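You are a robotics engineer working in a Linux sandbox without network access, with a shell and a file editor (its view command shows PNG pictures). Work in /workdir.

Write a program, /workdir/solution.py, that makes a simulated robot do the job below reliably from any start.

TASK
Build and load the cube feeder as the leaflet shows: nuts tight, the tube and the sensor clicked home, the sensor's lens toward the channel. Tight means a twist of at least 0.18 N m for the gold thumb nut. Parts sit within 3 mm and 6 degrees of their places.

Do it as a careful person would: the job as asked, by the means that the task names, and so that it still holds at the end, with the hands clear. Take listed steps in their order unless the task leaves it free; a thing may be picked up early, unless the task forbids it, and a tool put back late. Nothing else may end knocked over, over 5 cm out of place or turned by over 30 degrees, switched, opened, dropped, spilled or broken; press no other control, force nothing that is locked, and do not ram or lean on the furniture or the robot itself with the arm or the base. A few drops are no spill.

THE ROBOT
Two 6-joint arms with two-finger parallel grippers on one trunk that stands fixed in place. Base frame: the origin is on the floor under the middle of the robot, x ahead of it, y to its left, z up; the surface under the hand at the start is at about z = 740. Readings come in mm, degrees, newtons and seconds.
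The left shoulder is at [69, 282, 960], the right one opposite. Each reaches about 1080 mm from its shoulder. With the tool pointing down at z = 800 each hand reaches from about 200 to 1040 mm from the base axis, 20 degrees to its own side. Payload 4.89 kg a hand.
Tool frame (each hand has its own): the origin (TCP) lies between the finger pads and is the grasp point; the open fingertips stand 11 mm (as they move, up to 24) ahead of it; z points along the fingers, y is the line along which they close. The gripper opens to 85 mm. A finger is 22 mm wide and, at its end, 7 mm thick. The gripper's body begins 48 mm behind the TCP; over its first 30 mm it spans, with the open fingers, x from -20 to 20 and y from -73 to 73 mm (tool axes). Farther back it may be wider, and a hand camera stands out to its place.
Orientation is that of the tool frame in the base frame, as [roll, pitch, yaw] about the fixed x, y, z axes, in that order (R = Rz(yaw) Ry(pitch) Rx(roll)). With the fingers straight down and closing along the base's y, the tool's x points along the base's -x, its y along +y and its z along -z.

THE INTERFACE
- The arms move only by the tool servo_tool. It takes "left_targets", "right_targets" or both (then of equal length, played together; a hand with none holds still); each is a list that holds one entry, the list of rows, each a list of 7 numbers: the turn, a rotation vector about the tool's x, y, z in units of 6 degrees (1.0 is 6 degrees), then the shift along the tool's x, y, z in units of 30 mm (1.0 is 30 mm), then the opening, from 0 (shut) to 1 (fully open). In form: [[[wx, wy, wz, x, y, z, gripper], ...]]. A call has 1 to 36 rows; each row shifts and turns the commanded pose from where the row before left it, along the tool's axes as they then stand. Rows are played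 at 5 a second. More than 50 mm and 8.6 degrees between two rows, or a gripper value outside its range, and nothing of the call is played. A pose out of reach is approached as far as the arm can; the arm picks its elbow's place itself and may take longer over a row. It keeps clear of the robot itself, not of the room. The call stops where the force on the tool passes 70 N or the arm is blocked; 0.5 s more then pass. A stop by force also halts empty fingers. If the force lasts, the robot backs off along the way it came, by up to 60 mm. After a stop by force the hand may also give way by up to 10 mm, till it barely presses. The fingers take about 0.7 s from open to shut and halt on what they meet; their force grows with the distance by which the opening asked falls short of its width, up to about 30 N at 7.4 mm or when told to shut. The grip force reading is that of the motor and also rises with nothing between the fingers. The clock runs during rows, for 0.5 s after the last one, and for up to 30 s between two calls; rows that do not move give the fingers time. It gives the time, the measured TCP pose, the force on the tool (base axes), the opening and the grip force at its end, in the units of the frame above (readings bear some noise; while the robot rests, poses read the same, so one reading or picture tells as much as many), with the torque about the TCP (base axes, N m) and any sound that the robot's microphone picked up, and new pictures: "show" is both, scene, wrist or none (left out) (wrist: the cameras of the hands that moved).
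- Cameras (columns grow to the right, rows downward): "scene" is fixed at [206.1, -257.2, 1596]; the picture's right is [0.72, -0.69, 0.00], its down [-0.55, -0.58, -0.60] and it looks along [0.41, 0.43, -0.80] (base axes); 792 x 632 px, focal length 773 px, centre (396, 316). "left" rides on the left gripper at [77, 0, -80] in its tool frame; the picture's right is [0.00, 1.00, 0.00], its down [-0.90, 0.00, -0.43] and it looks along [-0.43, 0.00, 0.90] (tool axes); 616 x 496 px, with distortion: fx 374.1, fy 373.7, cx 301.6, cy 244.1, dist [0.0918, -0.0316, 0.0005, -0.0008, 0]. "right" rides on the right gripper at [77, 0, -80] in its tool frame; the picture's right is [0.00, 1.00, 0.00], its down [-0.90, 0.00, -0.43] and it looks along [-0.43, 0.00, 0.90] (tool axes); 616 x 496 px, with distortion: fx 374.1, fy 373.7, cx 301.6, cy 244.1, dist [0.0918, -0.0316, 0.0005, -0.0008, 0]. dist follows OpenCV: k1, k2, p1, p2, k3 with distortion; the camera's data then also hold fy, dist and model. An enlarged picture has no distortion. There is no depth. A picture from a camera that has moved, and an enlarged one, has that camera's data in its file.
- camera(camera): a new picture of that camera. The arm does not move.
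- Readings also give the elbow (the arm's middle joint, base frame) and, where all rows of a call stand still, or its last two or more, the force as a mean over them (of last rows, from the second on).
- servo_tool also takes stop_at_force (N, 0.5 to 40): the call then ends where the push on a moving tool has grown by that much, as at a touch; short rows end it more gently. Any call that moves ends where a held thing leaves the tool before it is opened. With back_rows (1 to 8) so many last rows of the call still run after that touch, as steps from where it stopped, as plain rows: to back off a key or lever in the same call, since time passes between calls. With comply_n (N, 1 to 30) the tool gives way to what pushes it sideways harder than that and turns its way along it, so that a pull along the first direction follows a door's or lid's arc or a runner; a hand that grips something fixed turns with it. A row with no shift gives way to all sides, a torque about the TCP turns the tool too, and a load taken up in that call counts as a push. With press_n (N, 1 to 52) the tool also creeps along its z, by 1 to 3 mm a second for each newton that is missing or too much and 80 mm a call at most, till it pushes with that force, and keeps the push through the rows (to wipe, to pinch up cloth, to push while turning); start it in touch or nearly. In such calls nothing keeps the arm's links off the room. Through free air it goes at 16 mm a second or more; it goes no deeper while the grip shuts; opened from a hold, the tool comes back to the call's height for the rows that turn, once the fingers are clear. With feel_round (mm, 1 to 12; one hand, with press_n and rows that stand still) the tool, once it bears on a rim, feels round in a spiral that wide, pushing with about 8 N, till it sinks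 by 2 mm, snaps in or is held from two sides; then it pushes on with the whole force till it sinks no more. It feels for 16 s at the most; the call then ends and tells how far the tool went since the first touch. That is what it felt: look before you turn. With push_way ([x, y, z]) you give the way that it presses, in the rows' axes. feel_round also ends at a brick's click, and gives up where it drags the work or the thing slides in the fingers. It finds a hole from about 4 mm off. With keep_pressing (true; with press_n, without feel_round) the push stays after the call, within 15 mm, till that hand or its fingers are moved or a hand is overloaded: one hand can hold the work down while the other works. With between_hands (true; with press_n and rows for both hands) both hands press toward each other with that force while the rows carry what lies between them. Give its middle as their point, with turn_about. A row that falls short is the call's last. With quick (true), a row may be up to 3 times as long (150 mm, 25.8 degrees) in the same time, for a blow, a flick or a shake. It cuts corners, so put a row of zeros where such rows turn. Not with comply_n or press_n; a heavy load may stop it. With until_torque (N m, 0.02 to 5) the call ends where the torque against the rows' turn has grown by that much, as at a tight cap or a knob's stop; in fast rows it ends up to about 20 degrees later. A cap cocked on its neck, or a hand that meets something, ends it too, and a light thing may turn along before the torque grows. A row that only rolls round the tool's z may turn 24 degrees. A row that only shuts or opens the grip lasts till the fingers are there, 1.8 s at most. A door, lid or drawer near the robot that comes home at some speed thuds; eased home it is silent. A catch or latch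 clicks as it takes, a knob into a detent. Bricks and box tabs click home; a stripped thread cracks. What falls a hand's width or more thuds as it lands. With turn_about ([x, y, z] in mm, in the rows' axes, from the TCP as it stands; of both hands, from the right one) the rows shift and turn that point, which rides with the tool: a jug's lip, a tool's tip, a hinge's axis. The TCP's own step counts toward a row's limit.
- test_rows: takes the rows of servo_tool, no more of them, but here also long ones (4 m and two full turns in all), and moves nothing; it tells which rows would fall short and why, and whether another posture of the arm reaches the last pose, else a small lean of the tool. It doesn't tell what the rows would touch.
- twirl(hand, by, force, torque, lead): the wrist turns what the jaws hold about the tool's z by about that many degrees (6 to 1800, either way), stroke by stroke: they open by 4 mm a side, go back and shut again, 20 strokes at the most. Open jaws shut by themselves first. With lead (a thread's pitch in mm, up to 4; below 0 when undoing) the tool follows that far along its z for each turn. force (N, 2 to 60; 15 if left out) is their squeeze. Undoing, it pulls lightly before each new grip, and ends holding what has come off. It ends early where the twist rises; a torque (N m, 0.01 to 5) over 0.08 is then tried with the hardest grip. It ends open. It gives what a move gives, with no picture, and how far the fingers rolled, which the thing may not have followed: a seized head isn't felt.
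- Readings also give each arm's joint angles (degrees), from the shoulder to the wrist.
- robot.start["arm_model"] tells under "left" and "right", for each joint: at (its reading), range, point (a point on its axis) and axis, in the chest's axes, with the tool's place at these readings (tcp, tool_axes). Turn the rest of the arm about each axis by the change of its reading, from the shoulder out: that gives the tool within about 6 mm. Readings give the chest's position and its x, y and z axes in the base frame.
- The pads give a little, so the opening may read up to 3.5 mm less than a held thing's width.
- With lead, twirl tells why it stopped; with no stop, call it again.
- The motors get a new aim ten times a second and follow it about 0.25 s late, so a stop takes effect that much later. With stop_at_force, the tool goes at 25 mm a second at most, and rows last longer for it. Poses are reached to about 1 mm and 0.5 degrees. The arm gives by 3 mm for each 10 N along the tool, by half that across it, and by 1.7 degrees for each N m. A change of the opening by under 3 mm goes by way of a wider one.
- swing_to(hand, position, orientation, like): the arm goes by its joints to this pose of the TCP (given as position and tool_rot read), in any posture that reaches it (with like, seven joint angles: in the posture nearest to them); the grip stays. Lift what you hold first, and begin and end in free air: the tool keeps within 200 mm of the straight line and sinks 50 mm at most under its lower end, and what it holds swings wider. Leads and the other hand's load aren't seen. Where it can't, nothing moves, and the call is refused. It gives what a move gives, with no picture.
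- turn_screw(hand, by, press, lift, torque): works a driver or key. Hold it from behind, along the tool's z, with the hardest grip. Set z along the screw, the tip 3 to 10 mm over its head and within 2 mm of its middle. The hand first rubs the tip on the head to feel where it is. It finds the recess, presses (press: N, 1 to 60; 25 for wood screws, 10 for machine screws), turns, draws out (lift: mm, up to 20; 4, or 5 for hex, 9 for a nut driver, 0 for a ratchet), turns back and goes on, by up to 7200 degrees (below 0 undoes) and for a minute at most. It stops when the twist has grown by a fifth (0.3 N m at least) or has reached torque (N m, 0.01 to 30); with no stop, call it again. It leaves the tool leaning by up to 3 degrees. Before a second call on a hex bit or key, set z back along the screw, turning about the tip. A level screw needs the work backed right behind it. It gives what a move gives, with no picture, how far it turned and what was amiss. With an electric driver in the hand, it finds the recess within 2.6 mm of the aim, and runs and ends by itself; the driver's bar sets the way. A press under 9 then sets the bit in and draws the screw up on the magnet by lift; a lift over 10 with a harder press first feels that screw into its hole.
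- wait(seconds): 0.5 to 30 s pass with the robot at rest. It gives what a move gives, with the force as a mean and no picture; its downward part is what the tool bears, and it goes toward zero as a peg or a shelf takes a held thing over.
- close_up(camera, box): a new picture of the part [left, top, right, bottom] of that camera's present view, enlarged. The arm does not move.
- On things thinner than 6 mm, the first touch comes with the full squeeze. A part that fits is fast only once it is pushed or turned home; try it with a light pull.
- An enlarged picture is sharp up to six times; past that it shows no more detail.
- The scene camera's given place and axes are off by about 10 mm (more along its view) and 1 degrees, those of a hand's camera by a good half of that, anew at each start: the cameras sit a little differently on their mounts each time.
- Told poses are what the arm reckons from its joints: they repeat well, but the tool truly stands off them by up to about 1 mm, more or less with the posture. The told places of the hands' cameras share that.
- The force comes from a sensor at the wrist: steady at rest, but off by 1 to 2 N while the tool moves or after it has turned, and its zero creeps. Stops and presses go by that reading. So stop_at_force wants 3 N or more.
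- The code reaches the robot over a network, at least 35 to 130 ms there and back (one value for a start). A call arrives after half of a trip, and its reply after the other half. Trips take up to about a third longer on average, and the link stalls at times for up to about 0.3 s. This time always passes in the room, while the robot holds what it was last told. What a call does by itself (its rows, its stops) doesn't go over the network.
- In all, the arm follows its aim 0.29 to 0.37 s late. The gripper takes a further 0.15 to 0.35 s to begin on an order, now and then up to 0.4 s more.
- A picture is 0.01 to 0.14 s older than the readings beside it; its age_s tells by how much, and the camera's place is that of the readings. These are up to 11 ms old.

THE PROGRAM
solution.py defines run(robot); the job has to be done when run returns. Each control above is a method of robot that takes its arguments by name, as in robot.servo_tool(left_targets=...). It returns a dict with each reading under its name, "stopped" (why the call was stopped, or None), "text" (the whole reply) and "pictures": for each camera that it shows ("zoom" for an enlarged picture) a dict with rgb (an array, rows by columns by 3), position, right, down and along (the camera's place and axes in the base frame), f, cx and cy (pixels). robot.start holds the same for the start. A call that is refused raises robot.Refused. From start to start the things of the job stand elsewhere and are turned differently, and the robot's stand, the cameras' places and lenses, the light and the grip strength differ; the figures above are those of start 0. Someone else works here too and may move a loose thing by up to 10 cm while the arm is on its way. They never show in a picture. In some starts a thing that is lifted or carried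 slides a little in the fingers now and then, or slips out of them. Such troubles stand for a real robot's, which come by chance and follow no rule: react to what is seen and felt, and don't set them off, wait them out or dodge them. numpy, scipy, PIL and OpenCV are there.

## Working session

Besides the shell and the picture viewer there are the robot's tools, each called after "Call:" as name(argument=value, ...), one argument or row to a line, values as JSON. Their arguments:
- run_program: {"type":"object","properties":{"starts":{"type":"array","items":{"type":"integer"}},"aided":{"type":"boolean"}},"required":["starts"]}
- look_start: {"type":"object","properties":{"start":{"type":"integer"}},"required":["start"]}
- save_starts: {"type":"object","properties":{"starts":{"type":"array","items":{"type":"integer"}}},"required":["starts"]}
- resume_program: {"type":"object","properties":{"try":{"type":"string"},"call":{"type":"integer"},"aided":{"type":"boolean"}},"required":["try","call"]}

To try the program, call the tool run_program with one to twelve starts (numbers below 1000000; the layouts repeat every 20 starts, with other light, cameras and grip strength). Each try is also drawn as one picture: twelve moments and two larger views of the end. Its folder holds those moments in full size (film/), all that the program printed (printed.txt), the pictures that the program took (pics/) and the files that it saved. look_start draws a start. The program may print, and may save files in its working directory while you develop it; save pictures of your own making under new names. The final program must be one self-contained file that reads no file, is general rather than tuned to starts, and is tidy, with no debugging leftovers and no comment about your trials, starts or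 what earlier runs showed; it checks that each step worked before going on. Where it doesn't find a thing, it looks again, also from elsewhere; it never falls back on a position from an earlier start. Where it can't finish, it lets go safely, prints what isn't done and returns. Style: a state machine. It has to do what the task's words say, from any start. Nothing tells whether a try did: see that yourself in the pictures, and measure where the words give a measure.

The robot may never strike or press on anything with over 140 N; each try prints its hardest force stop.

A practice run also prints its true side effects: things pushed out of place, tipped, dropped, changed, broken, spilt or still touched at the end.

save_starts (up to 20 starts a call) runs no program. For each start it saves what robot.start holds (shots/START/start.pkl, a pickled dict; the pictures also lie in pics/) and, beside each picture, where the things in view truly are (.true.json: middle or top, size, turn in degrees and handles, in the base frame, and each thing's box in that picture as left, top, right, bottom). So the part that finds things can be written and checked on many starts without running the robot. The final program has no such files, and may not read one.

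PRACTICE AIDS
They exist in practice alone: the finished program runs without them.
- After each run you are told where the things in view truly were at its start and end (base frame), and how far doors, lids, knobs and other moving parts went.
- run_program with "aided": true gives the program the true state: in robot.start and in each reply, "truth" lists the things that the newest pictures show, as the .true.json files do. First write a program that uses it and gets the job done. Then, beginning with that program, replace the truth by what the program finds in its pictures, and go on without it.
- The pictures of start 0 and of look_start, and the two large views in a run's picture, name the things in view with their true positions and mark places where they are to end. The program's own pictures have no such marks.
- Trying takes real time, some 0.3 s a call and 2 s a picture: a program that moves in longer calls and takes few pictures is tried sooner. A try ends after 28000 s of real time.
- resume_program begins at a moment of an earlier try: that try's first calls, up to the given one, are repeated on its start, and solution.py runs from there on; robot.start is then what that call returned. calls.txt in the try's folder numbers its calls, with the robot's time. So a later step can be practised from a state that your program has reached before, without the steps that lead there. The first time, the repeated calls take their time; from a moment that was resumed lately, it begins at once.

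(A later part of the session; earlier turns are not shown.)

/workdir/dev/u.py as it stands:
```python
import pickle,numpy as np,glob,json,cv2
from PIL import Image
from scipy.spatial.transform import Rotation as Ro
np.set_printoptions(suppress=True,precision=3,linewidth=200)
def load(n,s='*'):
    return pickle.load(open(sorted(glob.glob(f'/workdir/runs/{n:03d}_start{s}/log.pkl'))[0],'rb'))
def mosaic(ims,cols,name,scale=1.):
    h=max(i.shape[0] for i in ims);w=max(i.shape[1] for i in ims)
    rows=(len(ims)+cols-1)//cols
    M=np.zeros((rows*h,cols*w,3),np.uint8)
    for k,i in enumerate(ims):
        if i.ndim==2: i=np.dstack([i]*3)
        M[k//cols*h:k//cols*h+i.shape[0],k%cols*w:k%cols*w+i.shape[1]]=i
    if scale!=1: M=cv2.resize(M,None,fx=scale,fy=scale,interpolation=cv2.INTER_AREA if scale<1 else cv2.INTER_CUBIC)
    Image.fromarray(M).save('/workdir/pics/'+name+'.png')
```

Call:
run_program(
  starts=[1,2,3,4,5,6,7,8,9,10],
  aided=true,
)

```text
start 1: the program ran to its end; ended at 15 s after 10 calls; force stops 0; side effects: none; picture: runs/007_start1/film.png
truly, at the start (base frame, mm): blue pusher middle [531.0, 445.0, 765.0], turned -162.0 degrees; orange bridge middle [818.0, 446.0, 751.0], turned -1.0 degrees; purple cube middle [840.0, -289.0, 752.0], turned 151.0 degrees; white cube middle [709.0, -154.0, 752.0], turned -33.0 degrees; pink cube middle [645.0, -251.0, 752.0], turned 28.0 degrees; steel weight middle [739.0, -224.0, 762.0], turned 125.0 degrees; gold thumb nut middle [694.0, -55.0, 747.0], turned 118.0 degrees; gold thumb nut middle [540.0, -64.0, 747.0], turned -121.0 degrees; magazine tube middle [854.0, -141.0, 771.0], turned -139.0 degrees; green sensor middle [601.0, 54.0, 762.0], turned -16.0 degrees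; sensor stand middle [715.0, 455.0, 748.0], turned -90.0 degrees
truly, at the end (base frame, mm): blue pusher middle [531.0, 445.0, 765.0], turned -162.0 degrees; orange bridge middle [818.0, 446.0, 751.0], turned -1.0 degrees; purple cube middle [840.0, -289.0, 752.0], turned 151.0 degrees; white cube middle [709.0, -154.0, 752.0], turned -33.0 degrees; pink cube middle [645.0, -251.0, 752.0], turned 28.0 degrees; steel weight middle [739.0, -224.0, 762.0], turned 125.0 degrees; gold thumb nut middle [694.0, -55.0, 747.0], turned 118.0 degrees; gold thumb nut middle [540.0, -64.0, 747.0], turned -121.0 degrees; magazine tube middle [854.0, -141.0, 771.0], turned -139.0 degrees; sensor stand middle [715.0, 455.0, 748.0], turned -90.0 degrees; feeder leaflet middle [1011.0, 114.0, 873.0], turned -90.0 degrees

start 2: the program ran to its end; ended at 14 s after 10 calls; force stops 0; side effects: none; picture: runs/007_start2/film.png
truly, at the start (base frame, mm): blue pusher middle [898.0, -26.0, 765.0], turned -93.0 degrees; orange bridge middle [699.0, 200.0, 751.0], turned -97.0 degrees; purple cube middle [662.0, -23.0, 752.0], turned 2.0 degrees; white cube middle [925.0, 121.0, 752.0], turned -154.0 degrees; pink cube middle [525.0, -196.0, 752.0], turned -120.0 degrees; steel weight middle [836.0, -158.0, 762.0], turned 53.0 degrees; gold thumb nut middle [911.0, -280.0, 747.0], turned 49.0 degrees; gold thumb nut middle [704.0, -283.0, 747.0], turned 81.0 degrees; magazine tube middle [770.0, -353.0, 771.0], turned 87.0 degrees; green sensor middle [971.0, 315.0, 762.0], turned 28.0 degrees; sensor stand middle [765.0, 355.0, 748.0], turned -90.0 degrees
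truly, at the end (base frame, mm): blue pusher middle [898.0, -26.0, 765.0], turned -93.0 degrees; orange bridge middle [699.0, 200.0, 751.0], turned -97.0 degrees; purple cube middle [662.0, -23.0, 752.0], turned 2.0 degrees; white cube middle [925.0, 121.0, 752.0], turned -154.0 degrees; pink cube middle [525.0, -196.0, 752.0], turned -120.0 degrees; steel weight middle [836.0, -158.0, 762.0], turned 53.0 degrees; gold thumb nut middle [911.0, -280.0, 747.0], turned 49.0 degrees; gold thumb nut middle [704.0, -283.0, 747.0], turned 81.0 degrees; magazine tube middle [770.0, -353.0, 771.0], turned 87.0 degrees; green sensor middle [971.0, 315.0, 762.0], turned 28.0 degrees; feeder leaflet middle [1069.0, -20.0, 873.0], turned -88.0 degrees; black thumb nut middle [675.0, 695.0, 747.0], turned 90.0 degrees; sensor stand middle [765.0, 355.0, 748.0], turned -90.0 degrees

start 3: the program ran to its end; ended at 14 s after 10 calls; force stops 0; side effects: none; picture: runs/007_start3/film.png
truly, at the start (base frame, mm): blue pusher middle [807.0, 298.0, 765.0], turned 46.0 degrees; orange bridge middle [680.0, 338.0, 751.0], turned -56.0 degrees; purple cube middle [820.0, -14.0, 752.0], turned 63.0 degrees; white cube middle [818.0, 201.0, 752.0], turned 153.0 degrees; pink cube middle [947.0, -284.0, 752.0], turned -56.0 degrees; steel weight middle [839.0, 52.0, 762.0], turned 147.0 degrees; gold thumb nut middle [695.0, -202.0, 747.0], turned -52.0 degrees; gold thumb nut middle [889.0, -175.0, 747.0], turned 57.0 degrees; magazine tube middle [536.0, 68.0, 771.0], turned 173.0 degrees; green sensor middle [518.0, 133.0, 762.0], turned -141.0 degrees; sensor stand middle [665.0, 455.0, 748.0], turned -90.0 degrees; feeder leaflet middle [974.0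, 110.0, 873.0], turned -90.0 degrees
truly, at the end (base frame, mm): blue pusher middle [807.0, 298.0, 765.0], turned 46.0 degrees; orange bridge middle [680.0, 338.0, 751.0], turned -56.0 degrees; purple cube middle [820.0, -14.0, 752.0], turned 63.0 degrees; white cube middle [818.0, 201.0, 752.0], turned 153.0 degrees; pink cube middle [947.0, -284.0, 752.0], turned -56.0 degrees; steel weight middle [839.0, 52.0, 762.0], turned 147.0 degrees; gold thumb nut middle [695.0, -202.0, 747.0], turned -52.0 degrees; gold thumb nut middle [889.0, -175.0, 747.0], turned 57.0 degrees; magazine tube middle [536.0, 68.0, 771.0], turned 173.0 degrees; green sensor middle [518.0, 133.0, 762.0], turned -141.0 degrees; sensor stand middle [665.0, 455.0, 748.0], turned -90.0 degrees; feeder leaflet middle [974.0, 110.0, 873.0], turned -90.0 degrees

start 4: the program ran to its end; ended at 14 s after 10 calls; force stops 0; side effects: none; picture: runs/007_start4/film.png
truly, at the start (base frame, mm): blue pusher middle [864.0, 208.0, 765.0], turned 4.0 degrees; orange bridge middle [553.0, 93.0, 751.0], turned -13.0 degrees; purple cube middle [802.0, -292.0, 752.0], turned -106.0 degrees; white cube middle [888.0, 73.0, 752.0], turned -29.0 degrees; pink cube middle [523.0, -180.0, 752.0], turned 174.0 degrees; steel weight middle [546.0, -122.0, 762.0], turned -46.0 degrees; gold thumb nut middle [781.0, -101.0, 747.0], turned -80.0 degrees; gold thumb nut middle [883.0, -186.0, 747.0], turned -110.0 degrees; magazine tube middle [609.0, -79.0, 771.0], turned -130.0 degrees; green sensor middle [862.0, 3.0, 762.0], turned -164.0 degrees; sensor stand middle [715.0, 405.0, 748.0], turned -90.0 degrees
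truly, at the end (base frame, mm): blue pusher middle [864.0, 208.0, 765.0], turned 4.0 degrees; orange bridge middle [553.0, 93.0, 751.0], turned -13.0 degrees; purple cube middle [802.0, -292.0, 752.0], turned -106.0 degrees; white cube middle [888.0, 73.0, 752.0], turned -29.0 degrees; gold thumb nut middle [781.0, -101.0, 747.0], turned -80.0 degrees; gold thumb nut middle [883.0, -186.0, 747.0], turned -110.0 degrees; green sensor middle [862.0, 3.0, 762.0], turned -164.0 degrees; sensor stand middle [715.0, 405.0, 748.0], turned -90.0 degrees; feeder leaflet middle [1024.0, 49.0, 873.0], turned -91.0 degrees; scrap tray middle [765.0, 600.0, 751.0], turned -93.0 degrees

start 5: the program ran to its end; ended at 15 s after 10 calls; force stops 0; side effects: none; picture: runs/007_start5/film.png
truly, at the start (base frame, mm): blue pusher middle [865.0, 153.0, 765.0], turned 82.0 degrees; orange bridge middle [639.0, 224.0, 751.0], turned -40.0 degrees; purple cube middle [886.0, 21.0, 752.0], turned 101.0 degrees; white cube middle [827.0, -168.0, 752.0], turned -163.0 degrees; pink cube middle [693.0, -58.0, 752.0], turned -125.0 degrees; steel weight middle [617.0, 49.0, 762.0], turned 40.0 degrees; gold thumb nut middle [843.0, 69.0, 747.0], turned 174.0 degrees; gold thumb nut middle [743.0, -257.0, 747.0], turned 140.0 degrees; magazine tube middle [761.0, -84.0, 771.0], turned -97.0 degrees; green sensor middle [572.0, 371.0, 762.0], turned -66.0 degrees; sensor stand middle [715.0, 455.0, 748.0], turned -90.0 degrees
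truly, at the end (base frame, mm): blue pusher middle [865.0, 153.0, 765.0], turned 82.0 degrees; orange bridge middle [639.0, 224.0, 751.0], turned -40.0 degrees; purple cube middle [886.0, 21.0, 752.0], turned 101.0 degrees; white cube middle [827.0, -168.0, 752.0], turned -163.0 degrees; pink cube middle [693.0, -58.0, 752.0], turned -125.0 degrees; steel weight middle [617.0, 49.0, 762.0], turned 40.0 degrees; gold thumb nut middle [843.0, 69.0, 747.0], turned 174.0 degrees; gold thumb nut middle [743.0, -257.0, 747.0], turned 140.0 degrees; magazine tube middle [761.0, -84.0, 771.0], turned -97.0 degrees; green sensor middle [572.0, 371.0, 762.0], turned -66.0 degrees; sensor stand middle [715.0, 455.0, 748.0], turned -90.0 degrees; feeder leaflet middle [1024.0, 110.0, 873.0], turned -90.0 degrees

start 6: the program ran to its end; ended at 14 s after 10 calls; force stops 0; side effects: none; picture: runs/007_start6/film.png
truly, at the start (base frame, mm): blue pusher middle [663.0, 315.0, 765.0], turned 89.0 degrees; orange bridge middle [470.0, 183.0, 751.0], turned 5.0 degrees; purple cube middle [678.0, -273.0, 752.0], turned 153.0 degrees; white cube middle [616.0, -262.0, 752.0], turned 78.0 degrees; pink cube middle [764.0, -61.0, 752.0], turned 178.0 degrees; steel weight middle [792.0, 87.0, 762.0], turned 12.0 degrees; gold thumb nut middle [548.0, 55.0, 747.0], turned -64.0 degrees; gold thumb nut middle [588.0, -167.0, 747.0], turned -109.0 degrees; magazine tube middle [716.0, -154.0, 771.0], turned 38.0 degrees; green sensor middle [609.0, 275.0, 762.0], turned 125.0 degrees; sensor stand middle [615.0, 405.0, 748.0], turned -90.0 degrees; feeder leaflet middle [926.0, 94.0, 873.0], turned -91.0 degrees
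truly, at the end (base frame, mm): blue pusher middle [663.0, 315.0, 765.0], turned 89.0 degrees; purple cube middle [678.0, -273.0, 752.0], turned 153.0 degrees; pink cube middle [764.0, -61.0, 752.0], turned 178.0 degrees; steel weight middle [792.0, 87.0, 762.0], turned 12.0 degrees; magazine tube middle [716.0, -154.0, 771.0], turned 38.0 degrees; sensor stand middle [615.0, 405.0, 748.0], turned -90.0 degrees; feeder leaflet middle [926.0, 94.0, 873.0], turned -91.0 degrees; scrap tray middle [665.0, 600.0, 751.0], turned -93.0 degrees

start 7: the program ran to its end; ended at 15 s after 10 calls; force stops 0; side effects: none; picture: runs/007_start7/film.png
truly, at the start (base frame, mm): blue pusher middle [737.0, 223.0, 765.0], turned 74.0 degrees; orange bridge middle [541.0, 162.0, 751.0], turned -81.0 degrees; purple cube middle [511.0, 1.0, 752.0], turned 67.0 degrees; white cube middle [838.0, 16.0, 752.0], turned -50.0 degrees; pink cube middle [814.0, -80.0, 752.0], turned -74.0 degrees; steel weight middle [732.0, -156.0, 762.0], turned -2.0 degrees; gold thumb nut middle [794.0, -127.0, 747.0], turned -86.0 degrees; gold thumb nut middle [491.0, -295.0, 747.0], turned -48.0 degrees; magazine tube middle [486.0, -216.0, 771.0], turned -114.0 degrees; green sensor middle [801.0, 148.0, 762.0], turned 107.0 degrees; sensor stand middle [665.0, 355.0, 748.0], turned -90.0 degrees; scrap tray middle [715.0, 550.0, 751.0], turned -93.0 degrees
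truly, at the end (base frame, mm): blue pusher middle [737.0, 223.0, 765.0], turned 74.0 degrees; orange bridge middle [541.0, 162.0, 751.0], turned -81.0 degrees; purple cube middle [511.0, 1.0, 752.0], turned 67.0 degrees; white cube middle [838.0, 16.0, 752.0], turned -50.0 degrees; pink cube middle [814.0, -80.0, 752.0], turned -74.0 degrees; steel weight middle [732.0, -156.0, 762.0], turned -2.0 degrees; gold thumb nut middle [794.0, -127.0, 747.0], turned -86.0 degrees; gold thumb nut middle [491.0, -295.0, 747.0], turned -48.0 degrees; magazine tube middle [486.0, -216.0, 771.0], turned -114.0 degrees; green sensor middle [801.0, 148.0, 762.0], turned 107.0 degrees; feeder leaflet middle [974.0, 10.0, 873.0], turned -90.0 degrees; sensor stand middle [665.0, 355.0, 748.0], turned -90.0 degrees; scrap tray middle [715.0, 550.0, 751.0], turned -93.0 degrees

start 8: the program ran to its end; ended at 14 s after 10 calls; force stops 0; side effects: none; picture: runs/007_start8/film.png
truly, at the start (base frame, mm): blue pusher middle [649.0, 339.0, 765.0], turned 116.0 degrees; orange bridge middle [812.0, 396.0, 751.0], turned -178.0 degrees; purple cube middle [656.0, -291.0, 752.0], turned -72.0 degrees; white cube middle [861.0, 208.0, 752.0], turned -47.0 degrees; pink cube middle [491.0, -97.0, 752.0], turned 98.0 degrees; steel weight middle [700.0, -37.0, 762.0], turned 63.0 degrees; gold thumb nut middle [676.0, -95.0, 747.0], turned 52.0 degrees; gold thumb nut middle [591.0, -98.0, 747.0], turned -180.0 degrees; magazine tube middle [734.0, -158.0, 771.0], turned -145.0 degrees; green sensor middle [851.0, 288.0, 762.0], turned -11.0 degrees; sensor stand middle [715.0, 455.0, 748.0], turned -90.0 degrees; feeder leaflet middle [1007.0, 149.0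, 873.0], turned -93.0 degrees
truly, at the end (base frame, mm): blue pusher middle [649.0, 339.0, 765.0], turned 116.0 degrees; orange bridge middle [812.0, 396.0, 751.0], turned -178.0 degrees; purple cube middle [656.0, -291.0, 752.0], turned -72.0 degrees; white cube middle [861.0, 208.0, 752.0], turned -47.0 degrees; pink cube middle [491.0, -97.0, 752.0], turned 98.0 degrees; steel weight middle [700.0, -37.0, 762.0], turned 63.0 degrees; gold thumb nut middle [676.0, -95.0, 747.0], turned 52.0 degrees; gold thumb nut middle [591.0, -98.0, 747.0], turned -180.0 degrees; magazine tube middle [734.0, -158.0, 771.0], turned -145.0 degrees; green sensor middle [851.0, 288.0, 762.0], turned -11.0 degrees; sensor stand middle [715.0, 455.0, 748.0], turned -90.0 degrees; feeder leaflet middle [1007.0, 149.0, 873.0], turned -93.0 degrees

start 9: the program ran to its end; ended at 15 s after 10 calls; force stops 0; side effects: none; picture: runs/007_start9/film.png
truly, at the start (base frame, mm): blue pusher middle [663.0, 299.0, 765.0], turned -5.0 degrees; orange bridge middle [855.0, 403.0, 751.0], turned -155.0 degrees; purple cube middle [814.0, -152.0, 752.0], turned 92.0 degrees; white cube middle [529.0, 0.0, 752.0], turned -6.0 degrees; pink cube middle [806.0, -28.0, 752.0], turned 36.0 degrees; steel weight middle [549.0, -149.0, 762.0], turned -93.0 degrees; gold thumb nut middle [706.0, -279.0, 747.0], turned -51.0 degrees; gold thumb nut middle [895.0, -281.0, 747.0], turned -113.0 degrees; magazine tube middle [639.0, -111.0, 771.0], turned 85.0 degrees; green sensor middle [486.0, 109.0, 762.0], turned -139.0 degrees; sensor stand middle [665.0, 405.0, 748.0], turned -90.0 degrees
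truly, at the end (base frame, mm): blue pusher middle [663.0, 299.0, 765.0], turned -5.0 degrees; orange bridge middle [855.0, 403.0, 751.0], turned -155.0 degrees; purple cube middle [814.0, -152.0, 752.0], turned 92.0 degrees; pink cube middle [806.0, -28.0, 752.0], turned 36.0 degrees; gold thumb nut middle [706.0, -279.0, 747.0], turned -51.0 degrees; gold thumb nut middle [895.0, -281.0, 747.0], turned -113.0 degrees; magazine tube middle [639.0, -111.0, 771.0], turned 85.0 degrees; sensor stand middle [665.0, 405.0, 748.0], turned -90.0 degrees; feeder leaflet middle [976.0, 83.0, 873.0], turned -91.0 degrees; scrap tray middle [715.0, 600.0, 751.0], turned -93.0 degrees

start 10: the program ran to its end; ended at 14 s after 10 calls; force stops 0; side effects: none; picture: runs/007_start10/film.png
truly, at the start (base frame, mm): blue pusher middle [560.0, 123.0, 765.0], turned 142.0 degrees; orange bridge middle [763.0, 281.0, 751.0], turned 43.0 degrees; purple cube middle [835.0, -44.0, 752.0], turned -25.0 degrees; white cube middle [786.0, -114.0, 752.0], turned 102.0 degrees; pink cube middle [875.0, 90.0, 752.0], turned 30.0 degrees; steel weight middle [835.0, -121.0, 762.0], turned -123.0 degrees; gold thumb nut middle [624.0, -63.0, 747.0], turned 53.0 degrees; gold thumb nut middle [552.0, 25.0, 747.0], turned 79.0 degrees; magazine tube middle [767.0, -216.0, 771.0], turned -176.0 degrees; green sensor middle [542.0, 209.0, 762.0], turned 55.0 degrees
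truly, at the end (base frame, mm): orange bridge middle [763.0, 281.0, 751.0], turned 43.0 degrees; purple cube middle [835.0, -44.0, 752.0], turned -25.0 degrees; white cube middle [786.0, -114.0, 752.0], turned 102.0 degrees; pink cube middle [875.0, 90.0, 752.0], turned 30.0 degrees; steel weight middle [835.0, -121.0, 762.0], turned -123.0 degrees; gold thumb nut middle [624.0, -63.0, 747.0], turned 53.0 degrees; magazine tube middle [767.0, -216.0, 771.0], turned -176.0 degrees; sensor stand middle [715.0, 405.0, 748.0], turned -90.0 degrees; feeder leaflet middle [1031.0, 41.0, 873.0], turned -90.0 degrees; scrap tray middle [765.0, 600.0, 751.0], turned -93.0 degrees
```

Call:
run_program(
  starts=[11,12,13,14,15,16,17,18,19,0],
  aided=true,
)

```text
start 11: the program ran to its end; ended at 15 s after 10 calls; force stops 0; side effects: none; picture: runs/008_start11/film.png
truly, at the start (base frame, mm): blue pusher middle [525.0, 295.0, 765.0], turned -23.0 degrees; orange bridge middle [723.0, 331.0, 751.0], turned -41.0 degrees; purple cube middle [477.0, 72.0, 752.0], turned 48.0 degrees; white cube middle [549.0, 32.0, 752.0], turned 156.0 degrees; pink cube middle [688.0, -270.0, 752.0], turned -68.0 degrees; steel weight middle [763.0, 0.0, 762.0], turned 45.0 degrees; gold thumb nut middle [716.0, -135.0, 747.0], turned -15.0 degrees; gold thumb nut middle [762.0, 150.0, 747.0], turned 171.0 degrees; magazine tube middle [520.0, -229.0, 771.0], turned 14.0 degrees; green sensor middle [523.0, 135.0, 762.0], turned -11.0 degrees; sensor stand middle [615.0, 405.0, 748.0], turned -90.0 degrees; feeder leaflet middle [924.0, 60.0, 873.0], turned -90.0 degrees
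truly, at the end (base frame, mm): blue pusher middle [525.0, 295.0, 765.0], turned -23.0 degrees; orange bridge middle [723.0, 331.0, 751.0], turned -41.0 degrees; purple cube middle [477.0, 72.0, 752.0], turned 48.0 degrees; white cube middle [549.0, 32.0, 752.0], turned 156.0 degrees; pink cube middle [688.0, -270.0, 752.0], turned -68.0 degrees; steel weight middle [763.0, 0.0, 762.0], turned 45.0 degrees; gold thumb nut middle [716.0, -135.0, 747.0], turned -15.0 degrees; gold thumb nut middle [762.0, 150.0, 747.0], turned 171.0 degrees; magazine tube middle [520.0, -229.0, 771.0], turned 14.0 degrees; green sensor middle [523.0, 135.0, 762.0], turned -11.0 degrees; sensor stand middle [615.0, 405.0, 748.0], turned -90.0 degrees; feeder leaflet middle [924.0, 60.0, 873.0], turned -90.0 degrees; scrap tray middle [665.0, 600.0, 751.0], turned -93.0 degrees

start 12: the program ran to its end; ended at 15 s after 10 calls; force stops 0; side effects: none; picture: runs/008_start12/film.png
truly, at the start (base frame, mm): blue pusher middle [510.0, 319.0, 765.0], turned 131.0 degrees; orange bridge middle [524.0, 176.0, 751.0], turned 50.0 degrees; purple cube middle [818.0, 35.0, 752.0], turned -49.0 degrees; white cube middle [582.0, -241.0, 752.0], turned 35.0 degrees; pink cube middle [597.0, -161.0, 752.0], turned 144.0 degrees; steel weight middle [553.0, -9.0, 762.0], turned 169.0 degrees; gold thumb nut middle [738.0, -251.0, 747.0], turned 77.0 degrees; gold thumb nut middle [658.0, -142.0, 747.0], turned 32.0 degrees; magazine tube middle [739.0, -363.0, 771.0], turned -88.0 degrees; green sensor middle [623.0, 260.0, 762.0], turned -169.0 degrees; sensor stand middle [665.0, 355.0, 748.0], turned -90.0 degrees; feeder leaflet middle [967.0, -11.0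, 873.0], turned -94.0 degrees
truly, at the end (base frame, mm): purple cube middle [818.0, 35.0, 752.0], turned -49.0 degrees; white cube middle [582.0, -241.0, 752.0], turned 35.0 degrees; pink cube middle [597.0, -161.0, 752.0], turned 144.0 degrees; steel weight middle [553.0, -9.0, 762.0], turned 169.0 degrees; gold thumb nut middle [738.0, -251.0, 747.0], turned 77.0 degrees; gold thumb nut middle [658.0, -142.0, 747.0], turned 32.0 degrees; magazine tube middle [739.0, -363.0, 771.0], turned -88.0 degrees; green sensor middle [623.0, 260.0, 762.0], turned -169.0 degrees; feeder leaflet middle [967.0, -11.0, 873.0], turned -94.0 degrees; sensor stand middle [665.0, 355.0, 748.0], turned -90.0 degrees; black thumb nut middle [575.0, 695.0, 747.0], turned 90.0 degrees; scrap tray middle [715.0, 550.0, 751.0], turned -93.0 degrees

start 13: the program ran to its end; ended at 15 s after 10 calls; force stops 0; side effects: none; picture: runs/008_start13/film.png
truly, at the start (base frame, mm): blue pusher middle [527.0, 433.0, 765.0], turned -121.0 degrees; orange bridge middle [824.0, 451.0, 751.0], turned -177.0 degrees; purple cube middle [627.0, 114.0, 752.0], turned -142.0 degrees; white cube middle [595.0, 212.0, 752.0], turned -168.0 degrees; pink cube middle [526.0, 83.0, 752.0], turned 53.0 degrees; steel weight middle [636.0, -109.0, 762.0], turned 13.0 degrees; gold thumb nut middle [752.0, -281.0, 747.0], turned -44.0 degrees; gold thumb nut middle [793.0, -69.0, 747.0], turned -124.0 degrees; magazine tube middle [733.0, -223.0, 771.0], turned -68.0 degrees; green sensor middle [634.0, 494.0, 762.0], turned -120.0 degrees; sensor stand middle [715.0, 505.0, 748.0], turned -90.0 degrees
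truly, at the end (base frame, mm): blue pusher middle [527.0, 433.0, 765.0], turned -121.0 degrees; orange bridge middle [824.0, 451.0, 751.0], turned -177.0 degrees; purple cube middle [627.0, 114.0, 752.0], turned -142.0 degrees; white cube middle [595.0, 212.0, 752.0], turned -168.0 degrees; pink cube middle [526.0, 83.0, 752.0], turned 53.0 degrees; steel weight middle [636.0, -109.0, 762.0], turned 13.0 degrees; gold thumb nut middle [752.0, -281.0, 747.0], turned -44.0 degrees; gold thumb nut middle [793.0, -69.0, 747.0], turned -124.0 degrees; magazine tube middle [733.0, -223.0, 771.0], turned -68.0 degrees; green sensor middle [634.0, 494.0, 762.0], turned -120.0 degrees; sensor stand middle [715.0, 505.0, 748.0], turned -90.0 degrees

start 14: the program ran to its end; ended at 14 s after 10 calls; force stops 0; side effects: none; picture: runs/008_start14/film.png
truly, at the start (base frame, mm): blue pusher middle [658.0, 233.0, 765.0], turned -117.0 degrees; orange bridge middle [450.0, 153.0, 751.0], turned -162.0 degrees; purple cube middle [708.0, -273.0, 752.0], turned 125.0 degrees; white cube middle [788.0, -311.0, 752.0], turned 121.0 degrees; pink cube middle [596.0, -333.0, 752.0], turned 57.0 degrees; steel weight middle [506.0, -24.0, 762.0], turned 25.0 degrees; gold thumb nut middle [564.0, -181.0, 747.0], turned 51.0 degrees; gold thumb nut middle [666.0, -181.0, 747.0], turned 12.0 degrees; magazine tube middle [519.0, -110.0, 771.0], turned 126.0 degrees; green sensor middle [598.0, 166.0, 762.0], turned 97.0 degrees; feeder leaflet middle [908.0, 1.0, 873.0], turned -93.0 degrees; sensor stand middle [615.0, 355.0, 748.0], turned -90.0 degrees
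truly, at the end (base frame, mm): blue pusher middle [658.0, 233.0, 765.0], turned -117.0 degrees; purple cube middle [708.0, -273.0, 752.0], turned 125.0 degrees; white cube middle [788.0, -311.0, 752.0], turned 121.0 degrees; gold thumb nut middle [666.0, -181.0, 747.0], turned 12.0 degrees; green sensor middle [598.0, 166.0, 762.0], turned 97.0 degrees; feeder leaflet middle [908.0, 1.0, 873.0], turned -93.0 degrees; sensor stand middle [615.0, 355.0, 748.0], turned -90.0 degrees; scrap tray middle [665.0, 550.0, 751.0], turned -93.0 degrees

start 15: the program ran to its end; ended at 14 s after 10 calls; force stops 0; side effects: none; picture: runs/008_start15/film.png
truly, at the start (base frame, mm): blue pusher middle [504.0, 129.0, 765.0], turned -158.0 degrees; orange bridge middle [820.0, 312.0, 751.0], turned -171.0 degrees; purple cube middle [717.0, -181.0, 752.0], turned -39.0 degrees; white cube middle [593.0, 100.0, 752.0], turned -26.0 degrees; pink cube middle [855.0, 58.0, 752.0], turned -159.0 degrees; steel weight middle [901.0, -279.0, 762.0], turned 179.0 degrees; gold thumb nut middle [873.0, -59.0, 747.0], turned -169.0 degrees; gold thumb nut middle [611.0, -24.0, 747.0], turned 161.0 degrees; magazine tube middle [589.0, -89.0, 771.0], turned 72.0 degrees; green sensor middle [550.0, 257.0, 762.0], turned 100.0 degrees; sensor stand middle [715.0, 455.0, 748.0], turned -90.0 degrees
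truly, at the end (base frame, mm): blue pusher middle [504.0, 129.0, 765.0], turned -158.0 degrees; orange bridge middle [820.0, 312.0, 751.0], turned -171.0 degrees; purple cube middle [717.0, -181.0, 752.0], turned -39.0 degrees; white cube middle [593.0, 100.0, 752.0], turned -26.0 degrees; pink cube middle [855.0, 58.0, 752.0], turned -159.0 degrees; steel weight middle [901.0, -279.0, 762.0], turned 179.0 degrees; gold thumb nut middle [873.0, -59.0, 747.0], turned -169.0 degrees; gold thumb nut middle [611.0, -24.0, 747.0], turned 161.0 degrees; magazine tube middle [589.0, -89.0, 771.0], turned 72.0 degrees; green sensor middle [550.0, 257.0, 762.0], turned 100.0 degrees; sensor stand middle [715.0, 455.0, 748.0], turned -90.0 degrees; feeder leaflet middle [1017.0, 67.0, 873.0], turned -86.0 degrees

start 16: the program ran to its end; ended at 14 s after 10 calls; force stops 0; side effects: none; picture: runs/008_start16/film.png
truly, at the start (base frame, mm): blue pusher middle [593.0, 144.0, 765.0], turned -91.0 degrees; orange bridge middle [836.0, 376.0, 751.0], turned 81.0 degrees; purple cube middle [719.0, -84.0, 752.0], turned -119.0 degrees; white cube middle [508.0, -28.0, 752.0], turned -126.0 degrees; pink cube middle [633.0, -24.0, 752.0], turned -52.0 degrees; steel weight middle [862.0, -11.0, 762.0], turned 141.0 degrees; gold thumb nut middle [869.0, 188.0, 747.0], turned 112.0 degrees; gold thumb nut middle [880.0, 54.0, 747.0], turned -40.0 degrees; magazine tube middle [593.0, 46.0, 771.0], turned 73.0 degrees; green sensor middle [662.0, 254.0, 762.0], turned 59.0 degrees; sensor stand middle [715.0, 455.0, 748.0], turned -90.0 degrees
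truly, at the end (base frame, mm): blue pusher middle [593.0, 144.0, 765.0], turned -91.0 degrees; orange bridge middle [836.0, 376.0, 751.0], turned 81.0 degrees; purple cube middle [719.0, -84.0, 752.0], turned -119.0 degrees; white cube middle [508.0, -28.0, 752.0], turned -126.0 degrees; pink cube middle [633.0, -24.0, 752.0], turned -52.0 degrees; steel weight middle [862.0, -11.0, 762.0], turned 141.0 degrees; gold thumb nut middle [869.0, 188.0, 747.0], turned 112.0 degrees; gold thumb nut middle [880.0, 54.0, 747.0], turned -40.0 degrees; magazine tube middle [593.0, 46.0, 771.0], turned 73.0 degrees; green sensor middle [662.0, 254.0, 762.0], turned 59.0 degrees; sensor stand middle [715.0, 455.0, 748.0], turned -90.0 degrees; feeder leaflet middle [1022.0, 97.0, 873.0], turned -93.0 degrees

start 17: the program ran to its end; ended at 15 s after 10 calls; force stops 0; side effects: none; picture: runs/008_start17/film.png
truly, at the start (base frame, mm): blue pusher middle [592.0, 271.0, 765.0], turned -147.0 degrees; orange bridge middle [836.0, 367.0, 751.0], turned 33.0 degrees; purple cube middle [744.0, -329.0, 752.0], turned 171.0 degrees; white cube middle [474.0, 78.0, 752.0], turned -108.0 degrees; pink cube middle [646.0, -166.0, 752.0], turned 153.0 degrees; steel weight middle [565.0, -159.0, 762.0], turned -144.0 degrees; gold thumb nut middle [505.0, -183.0, 747.0], turned 118.0 degrees; gold thumb nut middle [680.0, -244.0, 747.0], turned -102.0 degrees; magazine tube middle [612.0, -101.0, 771.0], turned 135.0 degrees; green sensor middle [666.0, 242.0, 762.0], turned 133.0 degrees; feeder leaflet middle [865.0, -35.0, 873.0], turned -86.0 degrees; sensor stand middle [615.0, 405.0, 748.0], turned -90.0 degrees
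truly, at the end (base frame, mm): blue pusher middle [592.0, 271.0, 765.0], turned -147.0 degrees; orange bridge middle [836.0, 367.0, 751.0], turned 33.0 degrees; purple cube middle [744.0, -329.0, 752.0], turned 171.0 degrees; white cube middle [474.0, 78.0, 752.0], turned -108.0 degrees; pink cube middle [646.0, -166.0, 752.0], turned 153.0 degrees; steel weight middle [565.0, -159.0, 762.0], turned -144.0 degrees; gold thumb nut middle [505.0, -183.0, 747.0], turned 118.0 degrees; gold thumb nut middle [680.0, -244.0, 747.0], turned -102.0 degrees; magazine tube middle [612.0, -101.0, 771.0], turned 135.0 degrees; green sensor middle [666.0, 242.0, 762.0], turned 133.0 degrees; feeder leaflet middle [865.0, -35.0, 873.0], turned -86.0 degrees; sensor stand middle [615.0, 405.0, 748.0], turned -90.0 degrees; scrap tray middle [665.0, 600.0, 751.0], turned -93.0 degrees; black thumb nut middle [525.0, 745.0, 747.0], turned 90.0 degrees

start 18: the program ran to its end; ended at 14 s after 10 calls; force stops 0; side effects: none; picture: runs/008_start18/film.png
truly, at the start (base frame, mm): blue pusher middle [538.0, 264.0, 765.0], turned 56.0 degrees; orange bridge middle [722.0, 299.0, 751.0], turned 112.0 degrees; purple cube middle [555.0, 35.0, 752.0], turned -82.0 degrees; white cube middle [507.0, -130.0, 752.0], turned -95.0 degrees; pink cube middle [530.0, -201.0, 752.0], turned 49.0 degrees; steel weight middle [652.0, -105.0, 762.0], turned -153.0 degrees; gold thumb nut middle [598.0, -238.0, 747.0], turned 53.0 degrees; gold thumb nut middle [747.0, -142.0, 747.0], turned 140.0 degrees; magazine tube middle [791.0, -237.0, 771.0], turned 15.0 degrees; green sensor middle [781.0, 400.0, 762.0], turned 165.0 degrees; sensor stand middle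 [615.0, 405.0, 748.0], turned -90.0 degrees; feeder leaflet middle [918.0, 111.0, 873.0], turned -90.0 degrees
truly, at the end (base frame, mm): blue pusher middle [538.0, 264.0, 765.0], turned 56.0 degrees; orange bridge middle [722.0, 299.0, 751.0], turned 112.0 degrees; purple cube middle [555.0, 35.0, 752.0], turned -82.0 degrees; steel weight middle [652.0, -105.0, 762.0], turned -153.0 degrees; gold thumb nut middle [747.0, -142.0, 747.0], turned 140.0 degrees; magazine tube middle [791.0, -237.0, 771.0], turned 15.0 degrees; green sensor middle [781.0, 400.0, 762.0], turned 165.0 degrees; sensor stand middle [615.0, 405.0, 748.0], turned -90.0 degrees; feeder leaflet middle [918.0, 111.0, 873.0], turned -90.0 degrees; scrap tray middle [665.0, 600.0, 751.0], turned -93.0 degrees

start 19: the program ran to its end; ended at 15 s after 10 calls; force stops 0; side effects: none; picture: runs/008_start19/film.png
truly, at the start (base frame, mm): blue pusher middle [502.0, 305.0, 765.0], turned 151.0 degrees; orange bridge middle [879.0, 303.0, 751.0], turned 95.0 degrees; purple cube middle [540.0, 60.0, 752.0], turned -84.0 degrees; white cube middle [652.0, -234.0, 752.0], turned 67.0 degrees; pink cube middle [645.0, -52.0, 752.0], turned -104.0 degrees; steel weight middle [751.0, -17.0, 762.0], turned -52.0 degrees; gold thumb nut middle [760.0, 98.0, 747.0], turned -155.0 degrees; gold thumb nut middle [746.0, -302.0, 747.0], turned 17.0 degrees; magazine tube middle [506.0, -189.0, 771.0], turned -89.0 degrees; green sensor middle [519.0, 232.0, 762.0], turned -23.0 degrees; sensor stand middle [615.0, 455.0, 748.0], turned -90.0 degrees; feeder leaflet middle [891.0, -29.0, 873.0], turned -91.0 degrees
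truly, at the end (base frame, mm): orange bridge middle [879.0, 303.0, 751.0], turned 95.0 degrees; purple cube middle [540.0, 60.0, 752.0], turned -84.0 degrees; white cube middle [652.0, -234.0, 752.0], turned 67.0 degrees; pink cube middle [645.0, -52.0, 752.0], turned -104.0 degrees; steel weight middle [751.0, -17.0, 762.0], turned -52.0 degrees; gold thumb nut middle [760.0, 98.0, 747.0], turned -155.0 degrees; gold thumb nut middle [746.0, -302.0, 747.0], turned 17.0 degrees; magazine tube middle [506.0, -189.0, 771.0], turned -89.0 degrees; feeder leaflet middle [891.0, -29.0, 873.0], turned -91.0 degrees; sensor stand middle [615.0, 455.0, 748.0], turned -90.0 degrees

start 0: the program ran to its end; ended at 14 s after 10 calls; force stops 0; side effects: none; picture: runs/008_start0/film.png
truly, at the start (base frame, mm): blue pusher middle [532.0, 277.0, 765.0], turned -168.0 degrees; orange bridge middle [774.0, 337.0, 751.0], turned 29.0 degrees; purple cube middle [716.0, -4.0, 752.0], turned -70.0 degrees; white cube middle [839.0, 123.0, 752.0], turned 33.0 degrees; pink cube middle [673.0, -59.0, 752.0], turned 73.0 degrees; steel weight middle [470.0, 130.0, 762.0], turned 9.0 degrees; gold thumb nut middle [807.0, 219.0, 747.0], turned -107.0 degrees; gold thumb nut middle [500.0, 17.0, 747.0], turned 39.0 degrees; magazine tube middle [638.0, -249.0, 771.0], turned 133.0 degrees; green sensor middle [679.0, 438.0, 762.0], turned -127.0 degrees; sensor stand middle [665.0, 505.0, 748.0], turned -90.0 degrees
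truly, at the end (base frame, mm): blue pusher middle [532.0, 277.0, 765.0], turned -168.0 degrees; orange bridge middle [774.0, 337.0, 751.0], turned 29.0 degrees; purple cube middle [716.0, -4.0, 752.0], turned -70.0 degrees; white cube middle [839.0, 123.0, 752.0], turned 33.0 degrees; pink cube middle [673.0, -59.0, 752.0], turned 73.0 degrees; steel weight middle [470.0, 130.0, 762.0], turned 9.0 degrees; gold thumb nut middle [807.0, 219.0, 747.0], turned -107.0 degrees; gold thumb nut middle [500.0, 17.0, 747.0], turned 39.0 degrees; magazine tube middle [638.0, -249.0, 771.0], turned 133.0 degrees; green sensor middle [679.0, 438.0, 762.0], turned -127.0 degrees; sensor stand middle [665.0, 505.0, 748.0], turned -90.0 degrees; feeder leaflet middle [979.0, 137.0, 873.0], turned -91.0 degrees; scrap tray middle [715.0, 700.0, 751.0], turned -93.0 degrees
```

```bash
cd /workdir/dev; python -c "
from u import *
ims=[]
for s in (1,2,3,6,7,13):
    ims+=[p['rgb'] for p in load(7 if 0<s<11 else 8,s)]
mosaic(ims,4,'a',.72)
"
```

```text
(no output)
```

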